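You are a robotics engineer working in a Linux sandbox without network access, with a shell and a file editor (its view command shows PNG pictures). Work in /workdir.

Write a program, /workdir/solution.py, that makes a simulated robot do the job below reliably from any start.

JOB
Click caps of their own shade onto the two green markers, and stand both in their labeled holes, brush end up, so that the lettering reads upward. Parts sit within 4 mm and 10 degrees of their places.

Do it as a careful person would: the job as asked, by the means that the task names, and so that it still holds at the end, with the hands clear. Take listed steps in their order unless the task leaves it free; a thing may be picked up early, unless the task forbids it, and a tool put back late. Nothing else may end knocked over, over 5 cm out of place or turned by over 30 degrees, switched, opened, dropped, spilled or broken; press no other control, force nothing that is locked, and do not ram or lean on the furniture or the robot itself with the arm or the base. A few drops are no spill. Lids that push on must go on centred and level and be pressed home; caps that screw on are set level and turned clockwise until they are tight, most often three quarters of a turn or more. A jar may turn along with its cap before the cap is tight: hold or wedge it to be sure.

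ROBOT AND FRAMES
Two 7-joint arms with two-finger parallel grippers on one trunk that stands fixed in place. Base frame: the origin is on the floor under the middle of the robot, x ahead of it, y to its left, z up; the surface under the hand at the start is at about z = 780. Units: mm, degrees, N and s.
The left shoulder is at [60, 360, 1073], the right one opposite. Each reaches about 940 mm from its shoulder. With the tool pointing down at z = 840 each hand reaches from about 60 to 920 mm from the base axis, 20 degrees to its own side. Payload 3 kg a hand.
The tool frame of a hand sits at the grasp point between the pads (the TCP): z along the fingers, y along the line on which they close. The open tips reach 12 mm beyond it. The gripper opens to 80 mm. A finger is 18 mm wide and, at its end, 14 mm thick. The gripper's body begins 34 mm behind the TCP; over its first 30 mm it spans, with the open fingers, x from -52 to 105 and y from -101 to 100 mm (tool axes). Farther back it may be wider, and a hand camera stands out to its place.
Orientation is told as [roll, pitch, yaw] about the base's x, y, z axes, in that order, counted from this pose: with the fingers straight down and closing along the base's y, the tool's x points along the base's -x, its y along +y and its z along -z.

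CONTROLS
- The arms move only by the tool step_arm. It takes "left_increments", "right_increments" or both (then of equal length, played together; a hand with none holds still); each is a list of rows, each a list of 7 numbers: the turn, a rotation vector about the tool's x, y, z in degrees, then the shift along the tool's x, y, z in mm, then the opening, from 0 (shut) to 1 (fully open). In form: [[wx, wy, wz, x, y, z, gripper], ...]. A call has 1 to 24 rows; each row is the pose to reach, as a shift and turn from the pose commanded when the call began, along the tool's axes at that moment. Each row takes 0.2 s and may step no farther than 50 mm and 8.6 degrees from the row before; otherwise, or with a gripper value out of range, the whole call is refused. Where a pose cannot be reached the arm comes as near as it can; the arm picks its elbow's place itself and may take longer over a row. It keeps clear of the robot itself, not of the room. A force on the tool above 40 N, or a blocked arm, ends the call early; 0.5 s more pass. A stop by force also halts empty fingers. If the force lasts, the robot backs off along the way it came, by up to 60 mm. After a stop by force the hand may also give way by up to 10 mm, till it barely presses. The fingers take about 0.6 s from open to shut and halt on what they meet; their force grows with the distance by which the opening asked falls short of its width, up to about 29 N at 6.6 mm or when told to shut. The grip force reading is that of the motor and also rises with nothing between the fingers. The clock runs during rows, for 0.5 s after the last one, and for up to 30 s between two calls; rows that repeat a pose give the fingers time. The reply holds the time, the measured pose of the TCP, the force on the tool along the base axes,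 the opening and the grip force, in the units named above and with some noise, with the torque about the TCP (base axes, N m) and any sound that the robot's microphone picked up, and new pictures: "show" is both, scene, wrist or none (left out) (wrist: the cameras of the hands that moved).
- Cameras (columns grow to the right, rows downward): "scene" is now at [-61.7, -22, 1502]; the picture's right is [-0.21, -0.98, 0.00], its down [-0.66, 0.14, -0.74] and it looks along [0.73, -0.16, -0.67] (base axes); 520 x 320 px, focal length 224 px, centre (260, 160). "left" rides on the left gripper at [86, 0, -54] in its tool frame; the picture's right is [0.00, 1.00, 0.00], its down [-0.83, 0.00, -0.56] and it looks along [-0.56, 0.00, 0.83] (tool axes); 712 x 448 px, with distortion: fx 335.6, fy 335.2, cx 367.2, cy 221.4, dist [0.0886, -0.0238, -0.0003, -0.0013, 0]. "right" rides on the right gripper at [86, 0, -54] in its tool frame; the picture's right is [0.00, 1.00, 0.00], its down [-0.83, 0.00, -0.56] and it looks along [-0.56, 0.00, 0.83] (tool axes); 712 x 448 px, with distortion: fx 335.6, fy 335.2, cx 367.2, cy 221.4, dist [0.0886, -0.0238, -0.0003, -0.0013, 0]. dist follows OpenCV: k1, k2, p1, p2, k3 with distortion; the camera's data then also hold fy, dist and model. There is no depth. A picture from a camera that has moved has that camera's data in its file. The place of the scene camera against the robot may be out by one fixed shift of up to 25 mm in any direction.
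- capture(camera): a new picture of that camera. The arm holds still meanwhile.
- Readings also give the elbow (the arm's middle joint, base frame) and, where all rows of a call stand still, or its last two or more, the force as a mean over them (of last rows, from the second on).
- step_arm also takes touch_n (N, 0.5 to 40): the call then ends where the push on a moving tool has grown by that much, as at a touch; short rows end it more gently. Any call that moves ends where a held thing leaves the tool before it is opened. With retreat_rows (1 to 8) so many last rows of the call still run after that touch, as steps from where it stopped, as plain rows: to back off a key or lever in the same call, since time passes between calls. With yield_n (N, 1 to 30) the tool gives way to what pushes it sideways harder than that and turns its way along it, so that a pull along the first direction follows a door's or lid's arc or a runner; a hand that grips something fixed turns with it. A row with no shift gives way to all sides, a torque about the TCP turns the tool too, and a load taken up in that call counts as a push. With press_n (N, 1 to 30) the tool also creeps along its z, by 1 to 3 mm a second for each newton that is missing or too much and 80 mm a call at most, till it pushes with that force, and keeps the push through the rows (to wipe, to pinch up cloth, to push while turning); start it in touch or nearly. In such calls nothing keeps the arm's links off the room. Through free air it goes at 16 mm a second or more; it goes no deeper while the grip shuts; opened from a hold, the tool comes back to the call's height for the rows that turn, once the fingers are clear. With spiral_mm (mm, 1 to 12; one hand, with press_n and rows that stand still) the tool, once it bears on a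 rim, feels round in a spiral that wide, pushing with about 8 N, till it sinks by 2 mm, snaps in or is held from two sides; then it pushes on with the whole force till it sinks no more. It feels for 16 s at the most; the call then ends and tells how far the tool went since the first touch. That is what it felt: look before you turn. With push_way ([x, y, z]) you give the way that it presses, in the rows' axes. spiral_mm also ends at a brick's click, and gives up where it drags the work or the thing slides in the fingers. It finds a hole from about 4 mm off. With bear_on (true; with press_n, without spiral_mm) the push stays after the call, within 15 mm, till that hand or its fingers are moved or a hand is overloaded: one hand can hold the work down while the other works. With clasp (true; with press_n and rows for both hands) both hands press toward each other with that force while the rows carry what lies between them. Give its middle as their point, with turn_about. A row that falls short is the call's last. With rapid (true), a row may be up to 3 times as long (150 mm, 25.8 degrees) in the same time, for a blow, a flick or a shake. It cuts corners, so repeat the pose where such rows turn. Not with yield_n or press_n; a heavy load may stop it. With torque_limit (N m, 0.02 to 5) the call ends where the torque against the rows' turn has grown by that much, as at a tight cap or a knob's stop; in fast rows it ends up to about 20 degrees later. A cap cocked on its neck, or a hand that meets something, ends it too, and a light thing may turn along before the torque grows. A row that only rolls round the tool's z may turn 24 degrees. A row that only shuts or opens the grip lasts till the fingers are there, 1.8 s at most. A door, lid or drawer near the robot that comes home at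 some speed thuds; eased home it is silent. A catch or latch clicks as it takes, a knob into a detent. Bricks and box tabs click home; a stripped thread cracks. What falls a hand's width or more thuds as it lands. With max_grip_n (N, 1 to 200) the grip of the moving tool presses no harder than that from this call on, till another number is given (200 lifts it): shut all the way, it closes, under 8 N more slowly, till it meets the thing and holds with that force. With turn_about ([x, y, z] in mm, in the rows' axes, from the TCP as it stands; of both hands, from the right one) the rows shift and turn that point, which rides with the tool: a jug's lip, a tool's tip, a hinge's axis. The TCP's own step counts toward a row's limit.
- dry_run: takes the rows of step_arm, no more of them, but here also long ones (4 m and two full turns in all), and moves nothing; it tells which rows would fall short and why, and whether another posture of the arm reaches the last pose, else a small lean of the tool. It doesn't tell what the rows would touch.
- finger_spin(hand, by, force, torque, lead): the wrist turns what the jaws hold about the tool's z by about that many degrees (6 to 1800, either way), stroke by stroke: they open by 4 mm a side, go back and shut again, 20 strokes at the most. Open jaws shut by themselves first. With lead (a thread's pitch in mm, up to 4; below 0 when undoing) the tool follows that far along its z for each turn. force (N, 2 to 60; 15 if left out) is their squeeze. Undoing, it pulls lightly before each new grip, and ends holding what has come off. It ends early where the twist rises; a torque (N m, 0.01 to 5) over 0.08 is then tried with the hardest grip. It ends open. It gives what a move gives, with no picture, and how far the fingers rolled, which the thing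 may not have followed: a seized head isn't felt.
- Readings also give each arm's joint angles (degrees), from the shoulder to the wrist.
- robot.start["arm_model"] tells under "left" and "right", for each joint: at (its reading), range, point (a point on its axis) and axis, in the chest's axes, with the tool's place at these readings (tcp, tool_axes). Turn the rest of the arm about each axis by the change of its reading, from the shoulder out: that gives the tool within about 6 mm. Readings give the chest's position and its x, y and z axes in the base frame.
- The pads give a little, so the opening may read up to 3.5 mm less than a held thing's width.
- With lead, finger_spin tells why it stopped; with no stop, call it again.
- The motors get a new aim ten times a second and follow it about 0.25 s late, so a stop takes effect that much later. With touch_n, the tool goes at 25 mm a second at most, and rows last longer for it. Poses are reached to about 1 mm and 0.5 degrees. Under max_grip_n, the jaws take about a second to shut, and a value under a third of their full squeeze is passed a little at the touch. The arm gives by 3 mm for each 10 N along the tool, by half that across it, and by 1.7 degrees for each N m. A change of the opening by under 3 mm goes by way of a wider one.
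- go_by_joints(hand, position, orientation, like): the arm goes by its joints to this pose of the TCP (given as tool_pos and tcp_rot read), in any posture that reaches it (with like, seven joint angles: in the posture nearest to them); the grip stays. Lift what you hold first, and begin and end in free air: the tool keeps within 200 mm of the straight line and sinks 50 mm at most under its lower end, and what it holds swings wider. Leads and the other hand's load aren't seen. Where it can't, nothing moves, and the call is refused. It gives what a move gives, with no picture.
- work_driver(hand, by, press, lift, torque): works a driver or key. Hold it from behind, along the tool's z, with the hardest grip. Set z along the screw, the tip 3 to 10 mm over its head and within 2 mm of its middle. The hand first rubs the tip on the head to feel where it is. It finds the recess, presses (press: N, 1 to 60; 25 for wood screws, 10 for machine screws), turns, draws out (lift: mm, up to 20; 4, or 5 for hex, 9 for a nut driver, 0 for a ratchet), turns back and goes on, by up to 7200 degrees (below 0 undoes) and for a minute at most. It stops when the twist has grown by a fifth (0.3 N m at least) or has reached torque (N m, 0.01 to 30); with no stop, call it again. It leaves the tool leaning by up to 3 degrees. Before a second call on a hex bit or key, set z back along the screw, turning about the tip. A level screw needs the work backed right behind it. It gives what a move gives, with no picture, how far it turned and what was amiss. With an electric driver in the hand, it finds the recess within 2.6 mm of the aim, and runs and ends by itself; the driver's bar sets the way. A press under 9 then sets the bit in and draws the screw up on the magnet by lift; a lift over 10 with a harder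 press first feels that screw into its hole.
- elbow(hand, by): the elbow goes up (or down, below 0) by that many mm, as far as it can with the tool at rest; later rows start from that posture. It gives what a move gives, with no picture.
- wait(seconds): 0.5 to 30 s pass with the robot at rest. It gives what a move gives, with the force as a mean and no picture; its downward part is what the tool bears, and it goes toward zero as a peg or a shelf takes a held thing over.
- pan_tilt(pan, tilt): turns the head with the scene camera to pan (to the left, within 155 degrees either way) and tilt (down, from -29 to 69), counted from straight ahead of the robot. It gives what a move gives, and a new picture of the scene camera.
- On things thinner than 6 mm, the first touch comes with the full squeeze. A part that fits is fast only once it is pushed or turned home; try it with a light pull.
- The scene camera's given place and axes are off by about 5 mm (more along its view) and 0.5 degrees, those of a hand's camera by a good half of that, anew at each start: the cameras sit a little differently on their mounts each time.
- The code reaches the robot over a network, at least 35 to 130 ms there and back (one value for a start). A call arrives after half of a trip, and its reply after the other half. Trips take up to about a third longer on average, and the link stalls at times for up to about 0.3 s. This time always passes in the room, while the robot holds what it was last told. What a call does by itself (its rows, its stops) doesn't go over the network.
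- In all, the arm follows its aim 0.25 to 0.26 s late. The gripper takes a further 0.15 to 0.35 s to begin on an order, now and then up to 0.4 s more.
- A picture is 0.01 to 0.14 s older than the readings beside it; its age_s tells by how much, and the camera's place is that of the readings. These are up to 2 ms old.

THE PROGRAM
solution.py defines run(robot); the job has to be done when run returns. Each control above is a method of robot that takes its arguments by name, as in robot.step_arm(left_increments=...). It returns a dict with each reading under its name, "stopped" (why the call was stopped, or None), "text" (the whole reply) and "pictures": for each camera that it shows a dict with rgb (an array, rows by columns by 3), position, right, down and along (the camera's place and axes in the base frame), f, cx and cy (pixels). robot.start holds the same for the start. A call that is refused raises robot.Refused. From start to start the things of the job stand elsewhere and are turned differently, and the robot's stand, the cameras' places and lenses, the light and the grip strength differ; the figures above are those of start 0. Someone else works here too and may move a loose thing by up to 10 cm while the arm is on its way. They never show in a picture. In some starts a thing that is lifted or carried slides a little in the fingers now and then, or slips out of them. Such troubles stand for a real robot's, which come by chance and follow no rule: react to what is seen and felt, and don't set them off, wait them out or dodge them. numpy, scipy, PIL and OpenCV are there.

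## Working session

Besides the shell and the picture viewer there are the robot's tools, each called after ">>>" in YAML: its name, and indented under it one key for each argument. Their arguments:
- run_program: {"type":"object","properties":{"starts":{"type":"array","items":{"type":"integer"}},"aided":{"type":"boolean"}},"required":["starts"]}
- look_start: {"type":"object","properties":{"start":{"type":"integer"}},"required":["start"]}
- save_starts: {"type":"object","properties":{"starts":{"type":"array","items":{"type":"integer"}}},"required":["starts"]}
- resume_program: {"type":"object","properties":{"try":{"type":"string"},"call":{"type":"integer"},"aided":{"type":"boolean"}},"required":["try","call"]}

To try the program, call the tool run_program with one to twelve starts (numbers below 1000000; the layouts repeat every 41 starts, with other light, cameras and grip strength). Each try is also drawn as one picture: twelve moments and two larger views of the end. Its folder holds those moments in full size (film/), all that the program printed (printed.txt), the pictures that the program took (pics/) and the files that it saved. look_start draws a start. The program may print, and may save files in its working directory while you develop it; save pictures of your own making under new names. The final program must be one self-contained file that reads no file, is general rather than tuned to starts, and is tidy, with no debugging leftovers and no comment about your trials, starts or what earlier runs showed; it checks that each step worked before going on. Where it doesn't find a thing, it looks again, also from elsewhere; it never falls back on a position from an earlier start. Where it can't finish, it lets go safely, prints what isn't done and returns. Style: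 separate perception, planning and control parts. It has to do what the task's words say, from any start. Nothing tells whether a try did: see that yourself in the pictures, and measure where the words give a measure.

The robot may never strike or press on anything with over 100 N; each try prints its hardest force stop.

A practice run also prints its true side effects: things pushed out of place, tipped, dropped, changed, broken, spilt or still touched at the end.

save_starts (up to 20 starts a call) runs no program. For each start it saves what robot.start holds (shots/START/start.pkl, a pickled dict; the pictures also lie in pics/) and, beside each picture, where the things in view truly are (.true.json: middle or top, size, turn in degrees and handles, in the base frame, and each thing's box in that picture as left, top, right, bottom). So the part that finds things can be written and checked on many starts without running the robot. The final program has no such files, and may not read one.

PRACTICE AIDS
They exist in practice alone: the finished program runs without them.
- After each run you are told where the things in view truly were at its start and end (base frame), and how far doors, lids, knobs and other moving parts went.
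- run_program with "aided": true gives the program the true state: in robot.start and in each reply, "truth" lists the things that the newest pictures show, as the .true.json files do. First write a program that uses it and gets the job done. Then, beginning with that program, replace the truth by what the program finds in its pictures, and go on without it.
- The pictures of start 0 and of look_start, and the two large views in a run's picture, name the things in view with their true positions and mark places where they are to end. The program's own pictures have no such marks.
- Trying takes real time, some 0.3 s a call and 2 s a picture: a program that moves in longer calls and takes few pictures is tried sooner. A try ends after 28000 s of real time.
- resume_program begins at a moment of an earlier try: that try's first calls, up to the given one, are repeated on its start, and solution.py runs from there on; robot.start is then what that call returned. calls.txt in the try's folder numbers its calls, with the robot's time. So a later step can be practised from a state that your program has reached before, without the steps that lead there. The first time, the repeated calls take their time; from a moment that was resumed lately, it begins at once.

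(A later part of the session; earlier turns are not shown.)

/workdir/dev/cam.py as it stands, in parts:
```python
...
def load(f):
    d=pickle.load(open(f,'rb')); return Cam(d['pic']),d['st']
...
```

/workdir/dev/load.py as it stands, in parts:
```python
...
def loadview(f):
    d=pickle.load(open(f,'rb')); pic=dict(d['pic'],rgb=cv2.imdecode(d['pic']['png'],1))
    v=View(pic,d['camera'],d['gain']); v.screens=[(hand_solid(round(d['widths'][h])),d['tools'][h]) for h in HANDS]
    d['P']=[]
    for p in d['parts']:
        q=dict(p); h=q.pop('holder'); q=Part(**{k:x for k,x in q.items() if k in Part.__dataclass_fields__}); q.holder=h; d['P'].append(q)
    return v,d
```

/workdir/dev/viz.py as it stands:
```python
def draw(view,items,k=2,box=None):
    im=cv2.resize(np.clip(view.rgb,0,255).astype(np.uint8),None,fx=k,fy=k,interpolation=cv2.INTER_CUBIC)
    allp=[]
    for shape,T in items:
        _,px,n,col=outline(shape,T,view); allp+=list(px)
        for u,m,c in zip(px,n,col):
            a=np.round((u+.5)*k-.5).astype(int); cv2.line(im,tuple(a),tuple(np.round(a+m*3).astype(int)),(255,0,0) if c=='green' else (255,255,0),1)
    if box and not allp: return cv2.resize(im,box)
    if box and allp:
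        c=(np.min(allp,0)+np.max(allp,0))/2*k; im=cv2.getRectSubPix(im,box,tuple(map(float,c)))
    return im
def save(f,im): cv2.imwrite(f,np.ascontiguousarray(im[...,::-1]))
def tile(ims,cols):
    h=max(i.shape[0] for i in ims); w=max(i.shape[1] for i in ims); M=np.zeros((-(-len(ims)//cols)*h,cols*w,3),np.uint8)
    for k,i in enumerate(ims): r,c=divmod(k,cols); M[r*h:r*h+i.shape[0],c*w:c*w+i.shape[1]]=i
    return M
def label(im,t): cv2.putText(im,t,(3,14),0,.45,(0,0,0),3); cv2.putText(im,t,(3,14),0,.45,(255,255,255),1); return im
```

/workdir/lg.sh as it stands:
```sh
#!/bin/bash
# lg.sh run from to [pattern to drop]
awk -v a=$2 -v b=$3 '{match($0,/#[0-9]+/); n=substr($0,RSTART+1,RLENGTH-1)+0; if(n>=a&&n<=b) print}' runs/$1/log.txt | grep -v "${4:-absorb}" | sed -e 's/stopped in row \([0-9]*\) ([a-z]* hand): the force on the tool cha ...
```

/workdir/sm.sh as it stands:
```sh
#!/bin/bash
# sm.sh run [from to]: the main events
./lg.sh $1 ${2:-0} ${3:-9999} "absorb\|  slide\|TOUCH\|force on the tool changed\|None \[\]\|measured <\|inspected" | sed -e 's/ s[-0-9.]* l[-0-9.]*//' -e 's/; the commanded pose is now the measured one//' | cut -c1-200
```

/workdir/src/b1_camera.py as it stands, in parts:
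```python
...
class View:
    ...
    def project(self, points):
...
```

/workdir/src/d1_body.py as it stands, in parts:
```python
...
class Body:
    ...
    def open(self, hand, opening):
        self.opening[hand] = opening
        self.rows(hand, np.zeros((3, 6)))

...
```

>>> run_program:
  starts: [22,37,38,39,45,48,51,53]
  aided: false

```text
start 22: the program ran to its end; ended at 712 s after 403 calls; force stops 0; side effects: none; picture: runs/029_start22/film.png
truly, at the start (base frame, mm): light green marker middle [716.0, -152.0, 790.0], turned 171.0 degrees; dark green marker middle [761.0, 190.0, 786.0], turned -121.0 degrees; light green brush tip cap middle [749.0, 126.0, 787.0], turned 59.0 degrees; light green fine tip cap middle [820.0, 207.0, 787.0], turned 45.0 degrees; dark green brush tip cap middle [634.0, 198.0, 797.0], turned -86.0 degrees; grid paper pad middle [715.0, -61.0, 782.0], turned -79.0 degrees; turtle card strip middle [703.0, -30.0, 784.0]; wooden marker stand middle [660.0, 312.0, 803.0], turned -90.0 degrees; white card panel middle [698.0, -295.0, 780.0]; dark green fine tip cap middle [696.0, 230.0, 787.0], turned 59.0 degrees; stamp scrubber middle [675.0, 440.0, 786.0], turned -88.0 degrees; spray button middle [680.0, 575.0, 892.0], slid to -0.0 (shut 0.0, open 6.0); square punch lever middle [904.0, -300.0, 833.0], turned to -0.0 degrees (shut 0.0, open 20.0); green card strip middle [690.0, -410.0, 780.0]; stamp cleaner spray middle [680.0, 575.0, 830.0], turned -90.0 degrees; turtle stamp case lid middle [939.0, -79.0, 794.0], turned to -0.0 degrees (shut 0.0, open 178.0)
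truly, at the end (base frame, mm): light green marker middle [660.0, 293.0, 884.0], turned 180.0 degrees; dark green marker middle [661.0, 333.0, 884.0], turned -180.0 degrees; light green brush tip cap middle [660.0, 293.0, 931.0], turned 0.0 degrees; dark green brush tip cap middle [661.0, 333.0, 931.0], turned -89.0 degrees; stamp cleaner spray middle [680.0, 575.0, 830.0], turned -90.0 degrees; green card strip middle [690.0, -410.0, 780.0]; stamp scrubber middle [675.0, 440.0, 786.0], turned -88.0 degrees; dotted embossing plate middle [675.0, -575.0, 783.0], turned -88.0 degrees; white card panel middle [698.0, -295.0, 780.0]; dark green fine tip cap middle [661.0, 333.0, 807.0], turned 0.0 degrees; gift box lid middle [675.0, 740.0, 816.0], turned -84.0 degrees; wooden marker stand middle [660.0, 312.0, 803.0], turned -90.0 degrees; gift box middle [675.0, 740.0, 800.0], turned -84.0 degrees; star stamp middle [795.0, 505.0, 789.0], turned -70.0 degrees; flower stamp middle [800.0, 425.0, 789.0], turned -100.0 degrees; small white card middle [810.0, -565.0, 780.0]
truly, parts that move: spray button slides from 0 (shut) to 6 (open) mm: -0 at the start, -0 to -0 on the way, -0 at the end; square punch lever turns from 0 (shut) to 20 (open) degrees: -0 at the start, -0 to -0 on the way, -0 at the end; turtle stamp case lid turns from 0 (shut) to 178 (open) degrees: -0 at the start, -0 to -0 on the way, -0 at the end; embossing machine crank turns from 0 (shut) to 360 (open) degrees: -0 at the start, -0 to -0 on the way, -0 at the end; square punch ram slides from 0 (shut) to 8 (open) mm: -0 at the start, -0 to -0 on the way, -0 at the end
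Setback: something slipped out of the right hand

start 37: the program ran to its end; ended at 702 s after 368 calls; force stops 0; side effects: none; picture: runs/029_start37/film.png
truly, at the start (base frame, mm): light green marker middle [708.0, -272.0, 790.0], turned 161.0 degrees; dark green marker middle [755.0, 45.0, 786.0], turned -121.0 degrees; light green brush tip cap middle [787.0, -4.0, 787.0], turned 49.0 degrees; light green fine tip cap middle [679.0, 26.0, 787.0], turned 52.0 degrees; dark green brush tip cap middle [628.0, 51.0, 797.0], turned -85.0 degrees; spray button middle [680.0, 425.0, 892.0], slid to -0.0 (shut 0.0, open 6.0); stamp cleaner spray middle [680.0, 425.0, 830.0], turned -90.0 degrees; stamp scrubber middle [675.0, 290.0, 786.0], turned -88.0 degrees; wooden marker stand middle [660.0, 162.0, 803.0], turned -90.0 degrees; star stamp middle [795.0, 355.0, 789.0], turned -70.0 degrees; flower stamp middle [800.0, 275.0, 789.0], turned -100.0 degrees; thanks stamp middle [795.0, 185.0, 789.0], turned -82.0 degrees; dark green fine tip cap middle [689.0, 84.0, 787.0], turned 59.0 degrees; turtle card strip middle [715.0, -150.0, 784.0]; grid paper pad middle [722.0, -183.0, 782.0], turned -89.0 degrees; gift box lid middle [675.0, 590.0, 816.0], turned -84.0 degrees
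truly, at the end (base frame, mm): light green marker middle [660.0, 143.0, 884.0], turned -180.0 degrees; dark green marker middle [661.0, 183.0, 884.0], turned -180.0 degrees; dark green brush tip cap middle [661.0, 183.0, 931.0], turned 0.0 degrees; stamp cleaner spray middle [680.0, 425.0, 830.0], turned -90.0 degrees; white card panel middle [698.0, -445.0, 780.0]; gift box lid middle [675.0, 590.0, 816.0], turned -84.0 degrees; stamp scrubber middle [675.0, 290.0, 786.0], turned -88.0 degrees; gift box middle [675.0, 590.0, 800.0], turned -84.0 degrees; green card strip middle [690.0, -560.0, 780.0]; dark green fine tip cap middle [661.0, 183.0, 807.0], turned 0.0 degrees; wooden marker stand middle [660.0, 162.0, 803.0], turned -90.0 degrees; grid paper pad middle [722.0, -183.0, 782.0], turned -89.0 degrees; flower stamp middle [800.0, 275.0, 789.0], turned -100.0 degrees; turtle card strip middle [715.0, -150.0, 784.0]; dotted embossing plate middle [675.0, -725.0, 783.0], turned -88.0 degrees; square punch ram middle [878.0, -450.0, 814.0], slid to -0.0 (shut 0.0, open 8.0)
truly, parts that move: spray button slides from 0 (shut) to 6 (open) mm: -0 at the start, -0 to -0 on the way, -0 at the end; turtle stamp case lid turns from 0 (shut) to 178 (open) degrees: -0 at the start, -0 to -0 on the way, -0 at the end; square punch lever turns from 0 (shut) to 20 (open) degrees: -0 at the start, -0 to -0 on the way, -0 at the end; square punch ram slides from 0 (shut) to 8 (open) mm: -0 at the start, -0 to -0 on the way, -0 at the end; stamp press lid turns from 0 (shut) to 178 (open) degrees: -0 at the start, -0 to -0 on the way, -0 at the end

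start 38: the program ran to its end; ended at 750 s after 430 calls; force stops 0; side effects: none; picture: runs/029_start38/film.png
truly, at the start (base frame, mm): light green marker middle [626.0, -146.0, 790.0], turned 157.0 degrees; dark green marker middle [679.0, 135.0, 786.0], turned -127.0 degrees; light green brush tip cap middle [723.0, 117.0, 787.0], turned 45.0 degrees; light green fine tip cap middle [717.0, 209.0, 787.0], turned 86.0 degrees; dark green brush tip cap middle [553.0, 155.0, 797.0], turned -92.0 degrees; spray button middle [580.0, 525.0, 892.0], slid to -0.0 (shut 0.0, open 6.0); wooden marker stand middle [560.0, 262.0, 803.0], turned -90.0 degrees; grid paper pad middle [646.0, -58.0, 782.0], turned -92.0 degrees; turtle card strip middle [642.0, -25.0, 784.0]; stamp scrubber middle [575.0, 390.0, 786.0], turned -88.0 degrees; thanks stamp middle [695.0, 285.0, 789.0], turned -82.0 degrees; flower stamp middle [700.0, 375.0, 789.0], turned -100.0 degrees; dark green fine tip cap middle [618.0, 181.0, 787.0], turned 53.0 degrees; stamp cleaner spray middle [580.0, 525.0, 830.0], turned -90.0 degrees; star stamp middle [695.0, 455.0, 789.0], turned -70.0 degrees; white card panel middle [598.0, -345.0, 780.0]
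truly, at the end (base frame, mm): light green marker middle [559.0, 242.0, 884.0], turned 180.0 degrees; dark green marker middle [560.0, 283.0, 884.0], turned -180.0 degrees; light green brush tip cap middle [559.0, 242.0, 931.0], turned 0.0 degrees; dark green brush tip cap middle [560.0, 283.0, 931.0], turned 0.0 degrees; stamp cleaner spray middle [580.0, 525.0, 830.0], turned -90.0 degrees; stamp scrubber middle [575.0, 390.0, 786.0], turned -88.0 degrees; green card strip middle [590.0, -460.0, 780.0]; white card panel middle [598.0, -345.0, 780.0]; dark green fine tip cap middle [560.0, 283.0, 807.0], turned 0.0 degrees; gift box lid middle [575.0, 690.0, 816.0], turned -84.0 degrees; wooden marker stand middle [560.0, 262.0, 803.0], turned -90.0 degrees; gift box middle [575.0, 690.0, 800.0], turned -84.0 degrees; dotted embossing plate middle [575.0, -625.0, 783.0], turned -88.0 degrees; star stamp middle [695.0, 455.0, 789.0], turned -70.0 degrees; flower stamp middle [700.0, 375.0, 789.0], turned -100.0 degrees; thanks stamp middle [695.0, 285.0, 789.0], turned -82.0 degrees
truly, parts that move: spray button slides from 0 (shut) to 6 (open) mm: -0 at the start, -0 to -0 on the way, -0 at the end; turtle stamp case lid turns from 0 (shut) to 178 (open) degrees: -0 at the start, -0 to -0 on the way, -0 at the end; square punch lever turns from 0 (shut) to 20 (open) degrees: -0 at the start, -0 to -0 on the way, -0 at the end; square punch ram slides from 0 (shut) to 8 (open) mm: -0 at the start, -0 to -0 on the way, -0 at the end
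Setback: something slipped out of the left hand
Setback: the cap does not stay on this end

start 39: the program ran to its end; ended at 636 s after 351 calls; force stops 0; side effects: none; picture: runs/029_start39/film.png
truly, at the start (base frame, mm): light green marker middle [627.0, -190.0, 790.0], turned 149.0 degrees; dark green marker middle [717.0, 141.0, 786.0], turned -129.0 degrees; light green brush tip cap middle [762.0, 56.0, 787.0], turned 37.0 degrees; light green fine tip cap middle [742.0, 209.0, 787.0], turned 38.0 degrees; dark green brush tip cap middle [592.0, 166.0, 797.0], turned -94.0 degrees; spray button middle [630.0, 525.0, 892.0], slid to -0.0 (shut 0.0, open 6.0); grid paper pad middle [660.0, -106.0, 782.0], turned -101.0 degrees; turtle card strip middle [661.0, -72.0, 784.0]; wooden marker stand middle [610.0, 262.0, 803.0], turned -90.0 degrees; stamp scrubber middle [625.0, 390.0, 786.0], turned -88.0 degrees; thanks stamp middle [745.0, 285.0, 789.0], turned -82.0 degrees; dark green fine tip cap middle [658.0, 189.0, 787.0], turned 51.0 degrees; stamp cleaner spray middle [630.0, 525.0, 830.0], turned -90.0 degrees; flower stamp middle [750.0, 375.0, 789.0], turned -100.0 degrees; white card panel middle [648.0, -345.0, 780.0]; star stamp middle [745.0, 455.0, 789.0], turned -70.0 degrees
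truly, at the end (base frame, mm): light green marker middle [610.0, 243.0, 884.0], turned 180.0 degrees; dark green marker middle [610.0, 283.0, 884.0], turned 179.0 degrees; light green brush tip cap middle [610.0, 243.0, 931.0], turned 0.0 degrees; dark green brush tip cap middle [610.0, 283.0, 931.0], turned 0.0 degrees; stamp cleaner spray middle [630.0, 525.0, 830.0], turned -90.0 degrees; stamp scrubber middle [625.0, 390.0, 786.0], turned -88.0 degrees; green card strip middle [640.0, -460.0, 780.0]; white card panel middle [648.0, -345.0, 780.0]; dark green fine tip cap middle [610.0, 283.0, 807.0], turned -1.0 degrees; gift box lid middle [625.0, 690.0, 816.0], turned -84.0 degrees; wooden marker stand middle [610.0, 262.0, 803.0], turned -90.0 degrees; gift box middle [625.0, 690.0, 800.0], turned -84.0 degrees; dotted embossing plate middle [625.0, -625.0, 783.0], turned -88.0 degrees; star stamp middle [745.0, 455.0, 789.0], turned -70.0 degrees; flower stamp middle [750.0, 375.0, 789.0], turned -100.0 degrees; square punch ram middle [828.0, -350.0, 814.0], slid to -0.0 (shut 0.0, open 8.0)
truly, parts that move: spray button slides from 0 (shut) to 6 (open) mm: -0 at the start, -0 to -0 on the way, -0 at the end; square punch lever turns from 0 (shut) to 20 (open) degrees: -0 at the start, -0 to -0 on the way, -0 at the end; turtle stamp case lid turns from 0 (shut) to 178 (open) degrees: -0 at the start, -0 to -0 on the way, -0 at the end; square punch ram slides from 0 (shut) to 8 (open) mm: -0 at the start, -0 to -0 on the way, -0 at the end

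start 45: the program ran to its end; ended at 872 s after 485 calls; force stops 0; side effects: none; picture: runs/029_start45/film.png
truly, at the start (base frame, mm): light green marker middle [486.0, -300.0, 790.0], turned 152.0 degrees; dark green marker middle [624.0, 31.0, 786.0], turned -124.0 degrees; light green brush tip cap middle [605.0, -47.0, 787.0], turned 40.0 degrees; light green fine tip cap middle [661.0, 89.0, 787.0], turned 58.0 degrees; dark green brush tip cap middle [497.0, 44.0, 797.0], turned -88.0 degrees; spray button middle [530.0, 425.0, 892.0], slid to -0.0 (shut 0.0, open 6.0); grid paper pad middle [514.0, -214.0, 782.0], turned -97.0 degrees; turtle card strip middle [512.0, -181.0, 784.0]; stamp cleaner spray middle [530.0, 425.0, 830.0], turned -90.0 degrees; flower stamp middle [650.0, 275.0, 789.0], turned -100.0 degrees; stamp scrubber middle [525.0, 290.0, 786.0], turned -88.0 degrees; star stamp middle [645.0, 355.0, 789.0], turned -70.0 degrees; thanks stamp middle [645.0, 185.0, 789.0], turned -82.0 degrees; wooden marker stand middle [510.0, 162.0, 803.0], turned -90.0 degrees; gold ink pad lid middle [770.0, 275.0, 794.0], turned -93.0 degrees; red ink cube lid middle [760.0, 380.0, 794.0], turned -78.0 degrees
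truly, at the end (base frame, mm): light green marker middle [511.0, 143.0, 884.0], turned -180.0 degrees; dark green marker middle [510.0, 181.0, 884.0], turned -180.0 degrees; light green brush tip cap middle [511.0, 143.0, 931.0], turned 0.0 degrees; dark green brush tip cap middle [510.0, 181.0, 931.0], turned 0.0 degrees; stamp cleaner spray middle [530.0, 425.0, 830.0], turned -90.0 degrees; white card panel middle [548.0, -445.0, 780.0]; gift box lid middle [525.0, 590.0, 816.0], turned -84.0 degrees; stamp scrubber middle [525.0, 290.0, 786.0], turned -88.0 degrees; gift box middle [525.0, 590.0, 800.0], turned -84.0 degrees; green card strip middle [540.0, -560.0, 780.0]; grid paper pad middle [514.0, -214.0, 782.0], turned -97.0 degrees; dark green fine tip cap middle [510.0, 181.0, 807.0], turned 0.0 degrees; turtle card strip middle [512.0, -181.0, 784.0]; wooden marker stand middle [510.0, 162.0, 803.0], turned -90.0 degrees; star stamp middle [645.0, 355.0, 789.0], turned -70.0 degrees; flower stamp middle [650.0, 275.0, 789.0], turned -100.0 degrees
truly, parts that move: spray button slides from 0 (shut) to 6 (open) mm: -0 at the start, -0 to -0 on the way, -0 at the end; square punch lever turns from 0 (shut) to 20 (open) degrees: -0 at the start, -0 to -0 on the way, -0 at the end; stamp press lid turns from 0 (shut) to 178 (open) degrees: -0 at the start, -0 to -0 on the way, -0 at the end; turtle stamp case lid turns from 0 (shut) to 178 (open) degrees: -0 at the start, -0 to -0 on the way, -0 at the end; square punch ram slides from 0 (shut) to 8 (open) mm: -0 at the start, -0 to -0 on the way, -0 at the end; embossing machine crank turns from 0 (shut) to 360 (open) degrees: -0 at the start, -0 to -0 on the way, -0 at the end
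Setback: something slipped out of the left hand
Setback: something slipped out of the left hand
Setback: the cap needs a new grip

start 48: the program ran to its end; ended at 606 s after 340 calls; force stops 0; side effects: none; picture: runs/029_start48/film.png
truly, at the start (base frame, mm): light green marker middle [580.0, -223.0, 790.0], turned 153.0 degrees; dark green marker middle [672.0, 78.0, 786.0], turned -126.0 degrees; light green brush tip cap middle [698.0, 31.0, 787.0], turned 41.0 degrees; light green fine tip cap middle [742.0, 127.0, 787.0], turned 28.0 degrees; dark green brush tip cap middle [545.0, 95.0, 797.0], turned -90.0 degrees; grid paper pad middle [608.0, -137.0, 782.0], turned -97.0 degrees; turtle card strip middle [606.0, -103.0, 784.0]; spray button middle [580.0, 475.0, 892.0], slid to -0.0 (shut 0.0, open 6.0); wooden marker stand middle [560.0, 212.0, 803.0], turned -90.0 degrees; flower stamp middle [700.0, 325.0, 789.0], turned -100.0 degrees; thanks stamp middle [695.0, 235.0, 789.0], turned -82.0 degrees; stamp scrubber middle [575.0, 340.0, 786.0], turned -88.0 degrees; stamp cleaner spray middle [580.0, 475.0, 830.0], turned -90.0 degrees; star stamp middle [695.0, 405.0, 789.0], turned -70.0 degrees; dark green fine tip cap middle [609.0, 122.0, 787.0], turned 54.0 degrees; white card panel middle [598.0, -395.0, 780.0]
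truly, at the end (base frame, mm): light green marker middle [559.0, 192.0, 884.0], turned -179.0 degrees; dark green marker middle [559.0, 233.0, 884.0], turned -180.0 degrees; light green brush tip cap middle [559.0, 192.0, 931.0], turned 1.0 degrees; dark green brush tip cap middle [559.0, 233.0, 931.0], turned 1.0 degrees; stamp cleaner spray middle [580.0, 475.0, 830.0], turned -90.0 degrees; stamp scrubber middle [575.0, 340.0, 786.0], turned -88.0 degrees; white card panel middle [598.0, -395.0, 780.0]; green card strip middle [590.0, -510.0, 780.0]; dark green fine tip cap middle [559.0, 233.0, 807.0], turned 0.0 degrees; gift box lid middle [575.0, 640.0, 816.0], turned -84.0 degrees; wooden marker stand middle [560.0, 212.0, 803.0], turned -90.0 degrees; gift box middle [575.0, 640.0, 800.0], turned -84.0 degrees; star stamp middle [695.0, 405.0, 789.0], turned -70.0 degrees; dotted embossing plate middle [575.0, -675.0, 783.0], turned -88.0 degrees; flower stamp middle [700.0, 325.0, 789.0], turned -100.0 degrees; thanks stamp middle [695.0, 235.0, 789.0], turned -82.0 degrees
truly, parts that move: spray button slides from 0 (shut) to 6 (open) mm: -0 at the start, -0 to -0 on the way, -0 at the end; square punch lever turns from 0 (shut) to 20 (open) degrees: -0 at the start, -0 to -0 on the way, -0 at the end; turtle stamp case lid turns from 0 (shut) to 178 (open) degrees: -0 at the start, -0 to -0 on the way, -0 at the end; square punch ram slides from 0 (shut) to 8 (open) mm: -0 at the start, -0 to -0 on the way, -0 at the end

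start 51: the program ran to its end; ended at 739 s after 418 calls; force stops 0; side effects: none; picture: runs/029_start51/film.png
truly, at the start (base frame, mm): light green marker middle [647.0, -204.0, 790.0], turned 175.0 degrees; dark green marker middle [801.0, 174.0, 786.0], turned -113.0 degrees; light green brush tip cap middle [659.0, 75.0, 787.0], turned 63.0 degrees; light green fine tip cap middle [819.0, 200.0, 787.0], turned 84.0 degrees; dark green brush tip cap middle [674.0, 163.0, 797.0], turned -77.0 degrees; grid paper pad middle [639.0, -114.0, 782.0], turned -75.0 degrees; turtle card strip middle [625.0, -84.0, 784.0]; white card panel middle [698.0, -345.0, 780.0]; wooden marker stand middle [660.0, 262.0, 803.0], turned -90.0 degrees; green card strip middle [690.0, -460.0, 780.0]; square punch ram middle [878.0, -350.0, 814.0], slid to -0.0 (shut 0.0, open 8.0); square punch lever middle [904.0, -350.0, 833.0], turned to -0.0 degrees (shut 0.0, open 20.0); stamp scrubber middle [675.0, 390.0, 786.0], turned -88.0 degrees; spray button middle [680.0, 525.0, 892.0], slid to -0.0 (shut 0.0, open 6.0); dark green fine tip cap middle [730.0, 204.0, 787.0], turned 67.0 degrees; square punch middle [905.0, -350.0, 803.0], turned -90.0 degrees
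truly, at the end (base frame, mm): light green marker middle [660.0, 242.0, 884.0], turned -179.0 degrees; dark green marker middle [660.0, 283.0, 884.0], turned -178.0 degrees; dark green brush tip cap middle [660.0, 283.0, 931.0], turned 2.0 degrees; stamp cleaner spray middle [680.0, 525.0, 830.0], turned -90.0 degrees; stamp scrubber middle [675.0, 390.0, 786.0], turned -88.0 degrees; green card strip middle [690.0, -460.0, 780.0]; white card panel middle [698.0, -345.0, 780.0]; dark green fine tip cap middle [660.0, 283.0, 807.0], turned 2.0 degrees; gift box lid middle [675.0, 690.0, 816.0], turned -84.0 degrees; wooden marker stand middle [660.0, 262.0, 803.0], turned -90.0 degrees; gift box middle [675.0, 690.0, 800.0], turned -84.0 degrees; dotted embossing plate middle [675.0, -625.0, 783.0], turned -88.0 degrees; star stamp middle [795.0, 455.0, 789.0], turned -70.0 degrees; flower stamp middle [800.0, 375.0, 789.0], turned -100.0 degrees; grid paper pad middle [639.0, -114.0, 782.0], turned -75.0 degrees; turtle card strip middle [625.0, -84.0, 784.0]
truly, parts that move: square punch ram slides from 0 (shut) to 8 (open) mm: -0 at the start, -0 to -0 on the way, -0 at the end; square punch lever turns from 0 (shut) to 20 (open) degrees: -0 at the start, -0 to -0 on the way, -0 at the end; spray button slides from 0 (shut) to 6 (open) mm: -0 at the start, -0 to -0 on the way, -0 at the end; turtle stamp case lid turns from 0 (shut) to 178 (open) degrees: -0 at the start, -0 to -0 on the way, -0 at the end
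Setback: something slipped out of the left hand

start 53: the program ran to its end; ended at 636 s after 341 calls; force stops 0; side effects: none; picture: runs/029_start53/film.png
truly, at the start (base frame, mm): light green marker middle [633.0, -208.0, 790.0], turned 177.0 degrees; dark green marker middle [710.0, 141.0, 786.0], turned -123.0 degrees; light green brush tip cap middle [634.0, 72.0, 787.0], turned 65.0 degrees; light green fine tip cap middle [749.0, 95.0, 787.0], turned 90.0 degrees; dark green brush tip cap middle [583.0, 154.0, 797.0], turned -88.0 degrees; wooden marker stand middle [610.0, 262.0, 803.0], turned -90.0 degrees; spray button middle [630.0, 525.0, 892.0], slid to -0.0 (shut 0.0, open 6.0); grid paper pad middle [621.0, -118.0, 782.0], turned -72.0 degrees; turtle card strip middle [606.0, -89.0, 784.0]; stamp scrubber middle [625.0, 390.0, 786.0], turned -88.0 degrees; thanks stamp middle [745.0, 285.0, 789.0], turned -82.0 degrees; dark green fine tip cap middle [646.0, 184.0, 787.0], turned 57.0 degrees; flower stamp middle [750.0, 375.0, 789.0], turned -100.0 degrees; stamp cleaner spray middle [630.0, 525.0, 830.0], turned -90.0 degrees; star stamp middle [745.0, 455.0, 789.0], turned -70.0 degrees; white card panel middle [648.0, -345.0, 780.0]
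truly, at the end (base frame, mm): light green marker middle [611.0, 242.0, 884.0], turned -179.0 degrees; dark green marker middle [611.0, 283.0, 884.0], turned -179.0 degrees; light green brush tip cap middle [611.0, 242.0, 931.0], turned 0.0 degrees; dark green brush tip cap middle [611.0, 283.0, 931.0], turned 0.0 degrees; stamp cleaner spray middle [630.0, 525.0, 830.0], turned -90.0 degrees; stamp scrubber middle [625.0, 390.0, 786.0], turned -88.0 degrees; green card strip middle [640.0, -460.0, 780.0]; white card panel middle [648.0, -345.0, 780.0]; dark green fine tip cap middle [611.0, 283.0, 807.0], turned 1.0 degrees; gift box lid middle [625.0, 690.0, 816.0], turned -84.0 degrees; wooden marker stand middle [610.0, 262.0, 803.0], turned -90.0 degrees; gift box middle [625.0, 690.0, 800.0], turned -84.0 degrees; dotted embossing plate middle [625.0, -625.0, 783.0], turned -88.0 degrees; star stamp middle [745.0, 455.0, 789.0], turned -70.0 degrees; flower stamp middle [750.0, 375.0, 789.0], turned -100.0 degrees; thanks stamp middle [745.0, 285.0, 789.0], turned -82.0 degrees
truly, parts that move: spray button slides from 0 (shut) to 6 (open) mm: -0 at the start, -0 to -0 on the way, -0 at the end; turtle stamp case lid turns from 0 (shut) to 178 (open) degrees: -0 at the start, -0 to -0 on the way, -0 at the end; square punch lever turns from 0 (shut) to 20 (open) degrees: -0 at the start, -0 to -0 on the way, -0 at the end; square punch ram slides from 0 (shut) to 8 (open) mm: -0 at the start, -0 to -0 on the way, -0 at the end
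```

View /workdir/runs/029_start37/film.png

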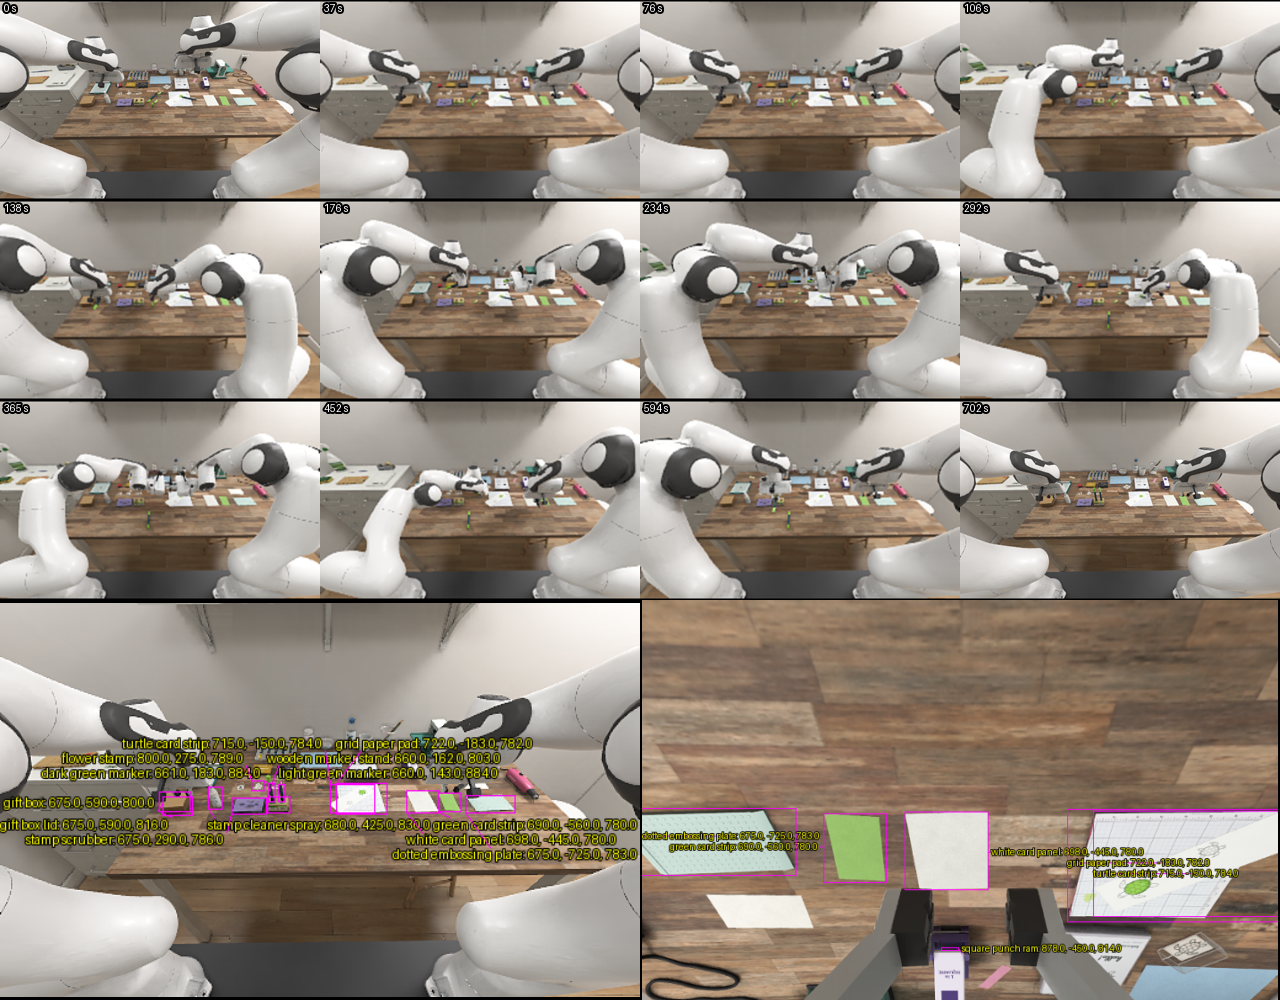

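```bash
cd /workdir; ./sm.sh 029_start45 | head -90; ls runs/029_start45 | head -20; ls runs/029_start45/film
```

```text
[60s #18] pick left <dark marker [610.9 39.1 787.5] h146 c[1]> cap
[100s #35] picked <dark marker [612.7 40.2 861.4] h-34 up-0.01 c[-1] grip[17.7 0. 6.7] a179.5 b-0.0> 12.4
[100s #35] pick right <dark cap [496.9 43.9 797.5] h5 up-1.00 c[]> cap
[138s #55] picked <dark cap [496.8 43.6 873.9] h4 up-1.00 c[] grip[-0.2 0. 9. ] a89.7 b-0.0> 13.6
[138s #55] click left
[138s #55] meeting cost 20.5 holder [ 466.6 -34.4 1027.4] [ 0.5 -0. -0.9] capper [ 469.9 -87.2 1021.7] [ 0. 1. -0.] z [242.1 238. 153.9 164.2 201.6 241.7 241.7]
[176s #81] fit_held dark marker [17.7 0. 6.7] a179.5 b-0.0 -> s0.82 [17.7 0.1 7.9] a-177.1 b-0.3>
[176s #81] fit_held dark cap [-0.2 0. 9. ] a89.7 b-0.0 -> s0.87 [ 0.5 -0.2 9.2] a91.8 b-0.0>
[199s #95] step_arm right [468.1, -87.4, 1023.7] F [1.2, -2.0, -1.3] w 13.6 None ['heard: snap']
[199s #95] pushed -1/1 0/0 -0/0 -0/0 0/0 0/0 0/0 -0/1 0/0 -0/1 1/0 -2/1 -2/2
[205s #100] pull 3.4
[211s #103] lay_down left
[228s #116] pick right <light marker [ 495.4 -286.6 787.5] h62 c[]> cap
[256s #128] picked <light marker [ 493.5 -286.4 864.4] h-117 c[] grip[-0.6 0. 7. ] a-0.0 b0.0> 12.7
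[256s #128] pick left <light cap [661.7 89.5 786.8] h148 c[]> cap
[293s #147] picked <light cap [661.9 87.9 861.4] h-32 up-0.01 c[] grip[-0.2 0. 6.7] a0.2 b0.0> 13.3
[293s #147] click right
[293s #147] meeting cost 19.6 holder [ 470. -85.2 1006.3] [ 0. 1. -0.] capper [470. -71.4 944.4] [-0. -1. 0.] z [127.7 163.8 163.9 288.8 288.8 127.9 164.4]
[331s #172] slipped at ('left', array([469.8, -2.1, 908.3]), array([ 520.1, -33.9, 1042.5])) front [369.8 161.8 780. ]
[331s #172] !! SETBACK in measure_loads something slipped out of the left hand
[343s #181] pick left <light cap [480.9 -42.6 786.8] h90 c[]> cap
[376s #198] picked <light cap [480.4 -40.7 860.7] h-90 up0.01 c[] grip[-0.9 0. 6.9] a-0.4 b0.0> 13.0
[376s #198] click right
[376s #198] meeting cost 19.3 holder [ 470. -85.2 1004.4] [ 0. 1. -0.] capper [470. -71.3 943.2] [-0. -1. -0.] z [127.3 162.1 162.1 261.5 287.7 126.7 163.2]
[415s #224] slipped at ('left', array([471.8, -1.2, 907.5]), array([ 530.3, -37.7, 1068. ])) front [369.8 161.8 780. ]
[415s #224] !! SETBACK in measure_loads something slipped out of the left hand
[426s #233] pick left <light cap [520. 59.5 797.5] h-3 up-1.00 c[]> cap
[453s #245] picked <light cap [520.1 58.7 871.8] h144 up1.00 c[] grip[ 0.3 -0. 10.2] a-90.2 b0.0> 12.8
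[453s #245] click right
[453s #245] lay_down left
[475s #259] !! SETBACK in click the cap needs a new grip
[475s #259] pick left <light cap [369.8 111.8 797.9] h0 up0.79 c[]> cap
[508s #275] picked <light cap [385. 113.8 862.1] h-0 up0.01 c[] grip[-0.4 0. 8.3] a11.5 b0.0> 12.6
[508s #275] click right
[508s #275] meeting cost 22.4 holder [ 498.5 -115.3 1021.1] [0.4 0.9 0.4] capper [472.3 -70.4 981.7] [-0.3 -0.9 -0.2] z [190.3 290.9 188.1 340.9 263.8 175.9 201.7]
[546s #300] fit_held light cap [-0.4 0. 8.3] a11.5 b0.0 -> s0.97 [-0.5 0. 8.5] a12.2 b0.3>
[546s #300] fit_held light marker [-0.6 0. 7. ] a-0.0 b0.0 -> s0.75 [-0.9 -0.1 11.7] a-0.5 b-0.2>
[569s #314] step_arm left [474.6, -65.7, 983.1] F [-2.9, 1.6, -1.6] w 12.6 None ['heard: snap']
[569s #314] pushed 0/0 -0/0 0/0 -1/0 0/0 1/0 0/0 0/0 -0/1 -0/1 -0/1 -2/1 -4/1
[574s #318] pull 3.5
[580s #321] pick left <light cap [605.7 -47.3 786.8] h130 c[]> cap
[625s #346] picked <light cap [604.7 -47.6 862.3] h-50 up0.01 c[] grip[ 0.7 -0. 6.4] a-0.5 b0.0> 13.3
[625s #346] click right
[625s #346] meeting cost 20.2 holder [ 469.9 -89.9 1004.3] [0. 1. 0.] capper [470. -71.8 943.2] [-0. -1. -0.] z [127.3 163.6 163.7 161.6 161.9 126.7 163.2]
[662s #373] fit_held light cap [ 0.7 -0. 6.4] a-0.5 b0.0 -> s0.92 [ 1.4 -0. 6.1] a-0.9 b0.2>
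[662s #373] fit_held light marker [-0.9 -0.1 11.7] a-0.5 b-0.2 -> s0.68 [-0.9 -0.2 14.3] a-4.9 b-0.3>
[685s #387] step_arm left [469.6, -73.6, 942.7] F [0.0, 1.6, -4.1] w 13.3 None ['heard: snap']
[685s #387] pushed 0/0 1/1 -0/1 -1/1 0/0 -0/0 -0/1 0/1 -0/0 0/0 0/2 -3/1 -4/2
[690s #391] pull 3.7
[696s #394] lay_down right
[722s #408] inspect_stand left
[730s #412] pick left <light marker [334.8 111.8 786.8] h0 c[-1, 1]> stand
[757s #425] picked <light marker [335.6 111.7 861.5] h-1 up-0.01 c[-1, 1] grip[25.5 -0. 25. ] a-150.4 b-0.0> 12.6
[757s #425] stand_up Plan
[774s #435] fit_held light marker [25.5 -0. 25. ] a-150.4 b-0.0 -> s0.78 [23. 0.2 28. ] a-144.4 b-0.2>
[796s #444] inspect_stand left
[799s #446] pick left <dark marker [336.8 42. 787.5] h0 c[-1, 1]> stand
[827s #461] picked <dark marker [334.1 39.7 860.6] h0 up-0.01 c[-1, 1] grip[25.1 0. 26. ] a-150.2 b-0.0> 12.5
[827s #461] stand_up Plan
[850s #475] fit_held dark marker [25.1 0. 26. ] a-150.2 b-0.0 -> s0.78 [25.3 0.2 24.9] a-150.1 b-0.3>
[872s #485] finish
[872s #485] lay_down left
[872s #485] lay_down left
[872s #485] lay_down right
[872s #485] lay_down right
[872s #485] END real 1213 cpu 153 undone []
calls.txt
film
film.png
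hops.txt
log.txt
pics
printed.txt
solution.py
v000_left_calibrate.pkl
v000_right_calibrate.pkl
v003_left_survey.pkl
v006_right_survey.pkl
v009_left_survey.pkl
v012_right_survey.pkl
v015_left_survey.pkl
v018_right_survey.pkl
v022_left_inspect.pkl
v026_left_inspect.pkl
v030_left_pick.pkl
v045_right_inspect.pkl
00_0s.png
01_38s.png
02_89s.png
03_114s.png
04_162s.png
05_202s.png
06_284s.png
07_354s.png
08_490s.png
09_605s.png
10_787s.png
11_872s.png
```

```bash
cd /workdir; cat raw.py | head -30; for r in 029_start37 029_start51 029_start22; do ls runs/$r/v*stand_up*.pkl | tail -1; done
```

```text
exec(open('dev/load.py').read())
# raw.py out cols k run:tag ...
ims=[]
for a in sys.argv[4:]:
    run,tag=a.split(':'); f=glob.glob(f'runs/{run}/v{tag}*.pkl')[0]; v,d=loadview(f); k=float(sys.argv[3])
    ims.append(label(cv2.resize(np.clip(v.rgb,0,255).astype(np.uint8),None,fx=k,fy=k,interpolation=cv2.INTER_AREA if k<1 else cv2.INTER_CUBIC),f[5:-4]))
save(sys.argv[1],tile(ims,int(sys.argv[2])))
runs/029_start37/v365_right_stand_up.pkl
runs/029_start51/v415_right_stand_up.pkl
runs/029_start22/v399_right_stand_up.pkl
```

```bash
cd /workdir; python3 - <<'P'
exec(open('dev/load.py').read())
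ims=[]
for r in sorted(glob.glob('runs/029_*')):
    f=sorted(glob.glob(r+'/v*stand_up*.pkl'))[-1]; v,d=loadview(f)
    st=[p for p in d['P'] if p.kind=='stand'][0]
    c=v.project(st.position+[0,0,55]).astype(int)
    im=cv2.copyMakeBorder(np.clip(v.rgb,0,255).astype(np.uint8),200,200,200,200,0)
    im=im[c[1]+200-130:c[1]+200+130,c[0]+200-75:c[0]+200+75]
    ims.append(label(cv2.resize(im,None,fx=2,fy=2,interpolation=cv2.INTER_CUBIC),r[5:]))
save('v/r.png',tile(ims,4))
P
```

```text
(no output)
```

View /workdir/v/r.png

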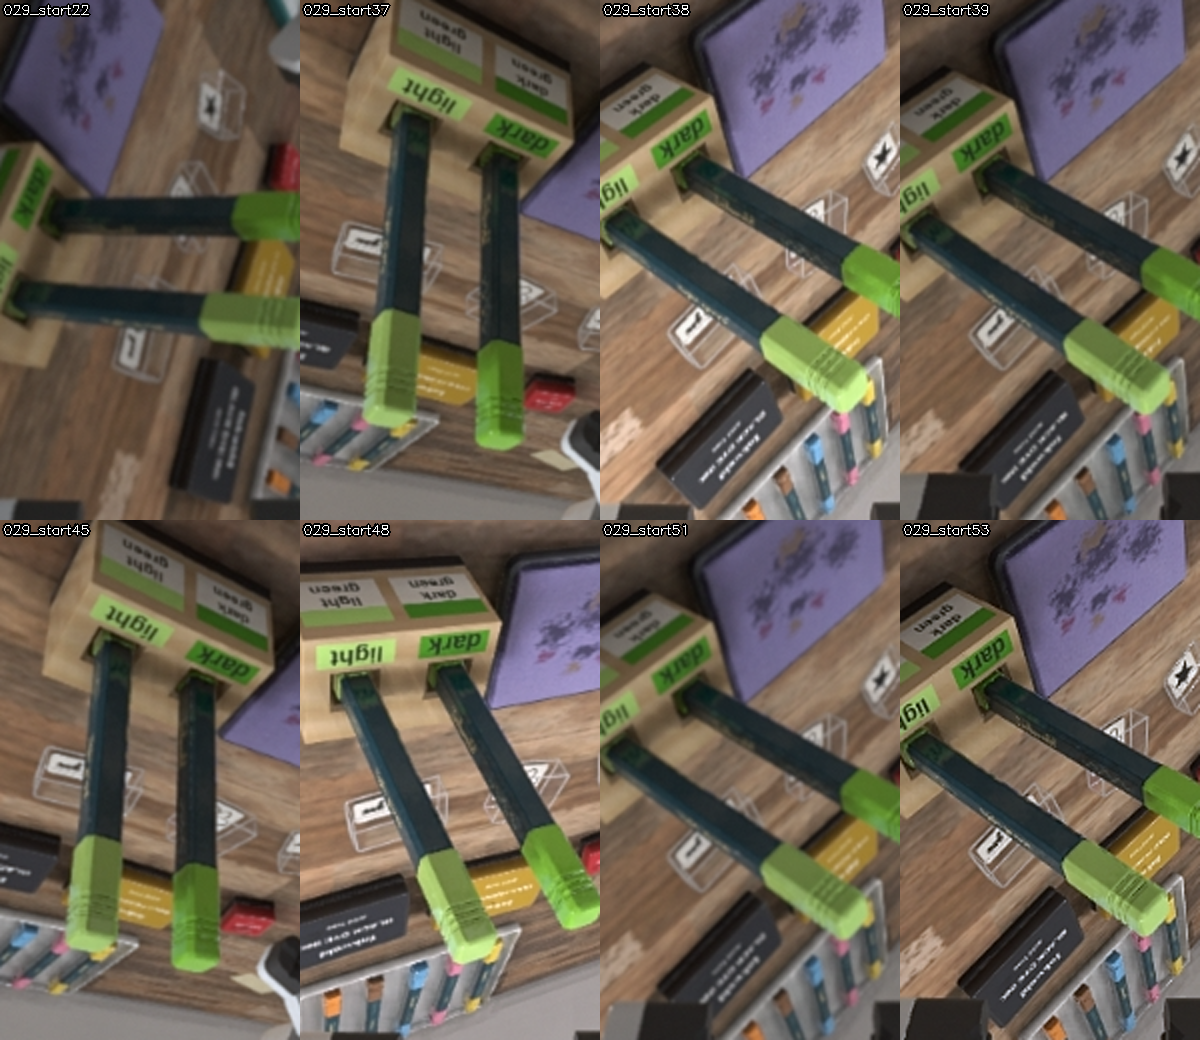

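```bash
cd /workdir; python3 - <<'P'
import glob,re
n=0
for f in sorted(glob.glob('runs/*/log.txt')):
    L=open(f).read().split('\n'); held={}
    if 'END' in open(f).read(): n+=1
    last=None
    for i,l in enumerate(L):
        m=re.search(r'\] pick (left|right) <(\w+) (\w+).*> (\w+)',l)
        if m: held[m[1]]=(m[3],m[4])
        if 'slipped at' in l:
            h=re.search(r"\('(\w+)'",l)[1]
            where=re.search(r'SETBACK in (\w+)',L[i+1]); 
            if held.get(h,('?',))[0]!='cap': print(f[5:-8],h,held.get(h),where and where[1],re.sub(r'array|\s+',' ',l.split('slipped at')[1])[9:], L[-2].split('undone')[-1][:30])
print(n)
P
grep -c "slipped at" runs/02[5-9]*/log.txt | awk -F: '{s+=$2;n++} END{print s,n}'
```

```text
028_start22 left ('marker', 'stand') lay_down   ([515.1, 333.6, 997.4]),  ([548.8, 282.6, 982.9])) front [520. 312.2 780. ]  ['dark', 'light']
65
18 40
```

```bash
cd /workdir; tail -8 runs/028_start22/log.txt | cut -c1-220; tail -5 runs/028_start22/calls.txt | cut -c1-200; cat src/b2_fit.py
```

```text
[1687s #894] finish
[1687s #894] lay_down left
[1698s #901]    slipped at ('left', array([515.1, 333.6, 997.4]), array([548.8, 282.6, 982.9])) front [520.  312.2 780. ]
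[1698s #901] !! SETBACK in lay_down something slipped out of the left hand
[1698s #901] lay_down left
[1699s #902] lay_down right
[1699s #902] lay_down right
[1699s #902] END real 2386 cpu 525 undone ['dark', 'light']
898 1693.1 s go_by_joints
899 1693.2 s capture
900 1695.2 s go_by_joints
901 1697.5 s step_arm
902 1699.2 s go_by_joints

# ---------------------------------------------------------------- perception: fitting outlines

def square(x, radius, chamfer):
    a, b = radius, radius - chamfer
    return [[x, y, z] for y, z in ((a, -b), (a, b), (b, a), (-b, a), (-a, b), (-a, -b), (-b, -a), (b, -a))]


def disc(x, radius):
    return [[x, radius * np.cos(t), radius * np.sin(t)] for t in np.arange(12) * np.pi / 6]


def cap_corners(mouth, way):
    """A cap with its mouth at x = mouth and its closed end further along way."""
    back = mouth + way * 2 * CAP_HALF
    return np.array(square(mouth, CAP_RADIUS, 2.4) + square(back - way * 1.2, CAP_RADIUS, 2.4)
                    + square(back, CAP_RADIUS - 1.0, 2.0))


def cap_shape():
    """A shape is a list of convex pieces, each a colour and its corners."""
    return [("green", cap_corners(CAP_HALF, -1))]


def marker_shape(capped):
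    pieces = [("teal", np.array(square(-BARREL_HALF, BARREL_RADIUS, 1.5) + square(BARREL_HALF, BARREL_RADIUS, 1.5)))]
    for end in (1, -1):
        if end in capped:
            pieces.append(("green", cap_corners(end * BARREL_HALF, end)))
            continue
        pieces.append(("teal", np.array(disc(end * BARREL_HALF, 4.9) + disc(end * 55.5, 4.9)
                                        + disc(end * 60.0, 3.2) + disc(end * NECK_END, 2.4))))
        pieces.append(("green", np.array(disc(end * NECK_END, 1.9) + disc(end * (NIB_END - 3), 1.2)
                                         + disc(end * NIB_END, 0.3))))
    return pieces


def stand_shape():
    """The two green labels on the stand's top."""
    return [("green", np.array([[s * HOLE_PITCH + x, y, 0] for x in (-15.3, 15.3) for y in (12.6, 23.4)]))
            for s in (-1, 1)]


def within(hull, pixels):
    sides = np.roll(hull, -1, 0) - hull
    offsets = pixels[:, None] - hull
    return np.all(sides[:, 0] * offsets[..., 1] - sides[:, 1] * offsets[..., 0] >= 0, axis=1)


def outline(shape, T, view):
    """Points on the visible outline of a shape (in its own frame), their pixels, normals and colours."""
    hulls, lines = [], []
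    for k, (colour, corners) in enumerate(shape):
        pixels = view.project(carry(T, corners))
        order = cv2.convexHull(pixels.astype(np.float32), returnPoints=False)[:, 0]
        hulls.append(pixels[order])
        lines += [(k, corners[a], corners[b]) for a, b in zip(order, np.roll(order, -1))]
    eye = carry(inverse(T), view.camera[:3, 3])
    for k, (colour, corners) in enumerate(shape):
        if k and colour == "green" and abs(corners[0, 0]) == BARREL_HALF:
            for a, b in zip(corners[:8], np.roll(corners[:8], -1, 0)):
                if unit((a + b) * [0, 1, 1]) @ unit(eye - a) > 0.3:
                    lines.append((-k, *((a, b) if a[0] < 0 else (b, a))))
    starts, ends = (np.array([line[i] for line in lines]) for i in (1, 2))
    counts = np.round(np.linalg.norm(ends - starts, axis=1) / 1.2).astype(int)
    line = np.repeat(np.arange(len(lines)), counts)
    share = np.concatenate([(np.arange(n) + 0.5) / max(n, 1) for n in counts])
    along = (ends - starts)[line]
    points = starts[line] + share[:, None] * along
    piece = np.array([k for k, _, _ in lines])[line]
    pixels = view.project(carry(T, points))
    tangents = view.project(carry(T, points + 0.1 * unit(along))) - pixels
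    normals = unit(tangents[:, ::-1] * [1, -1] + 1e-9)
    keep = view.shows(carry(T, points))
    for k, hull in enumerate(hulls):
        keep &= (piece < 0) | (piece == k) | ~within(hull, pixels + normals)
    colours = np.array([colour for colour, _ in shape])[np.abs(piece)]
    return points[keep], pixels[keep], normals[keep], colours[keep]


def outline_score(shape, T, views):
    """From -1 to 1: how well the shape's colours fill its outline and end there."""
    scores = []
    for view in views:
        _, pixels, normals, colours = outline(shape, T, view)
        for colour, image in view.likeness.items():
            on = colours == colour
            step = max(1.5, {"green": 1.1, "teal": 2.2}[colour] * view.scale(T[:3, 3])) * normals
            scores += list(sample(image, (pixels - step)[on]) - sample(image, (pixels + step)[on]))
    return np.sum(scores) / max(len(scores), 40)


def fit_shape(shape, place, sigma, views, reaches=(5, 3, 2, 1, 1), params=None):
    """Moves a shape, whose pose is place(params), until its outline lies on the edges seen.

    Each round seeks the edges within one of the reaches (mm). Returns the params and their score.
    """
    params = np.zeros(len(sigma)) if params is None else np.array(params, float)
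    for reach in reaches:
        T, terms = place(params), []
        for view in views:
            points, pixels, normals, colours = outline(shape, T, view)
            span = max(reach * view.scale(T[:3, 3]), 1.5)
            for colour in set(colours):
                on = colours == colour
                exact = reach < 1
                offset, height = find_edges((view.chroma if exact else view.likeness)[colour],
                                            pixels[on], normals[on], span)
                weight = np.minimum(height / (3.0 if exact else 0.1), 1) ** 2
                terms.append((view, points[on], pixels[on] + offset[:, None] * normals[on], normals[on], weight))
        if not terms:
            break

        def residual(p):
            T = place(p)
            return np.concatenate([((view.project(carry(T, points)) - found) * normals).sum(1)
                                   for view, points, found, normals, _ in terms])

        for _ in range(2):
            params = robust_step(residual, params, sigma, np.concatenate([t[4] for t in terms]), max(span / 2, 0.8))
    return params, outline_score(shape, place(params), views)
```

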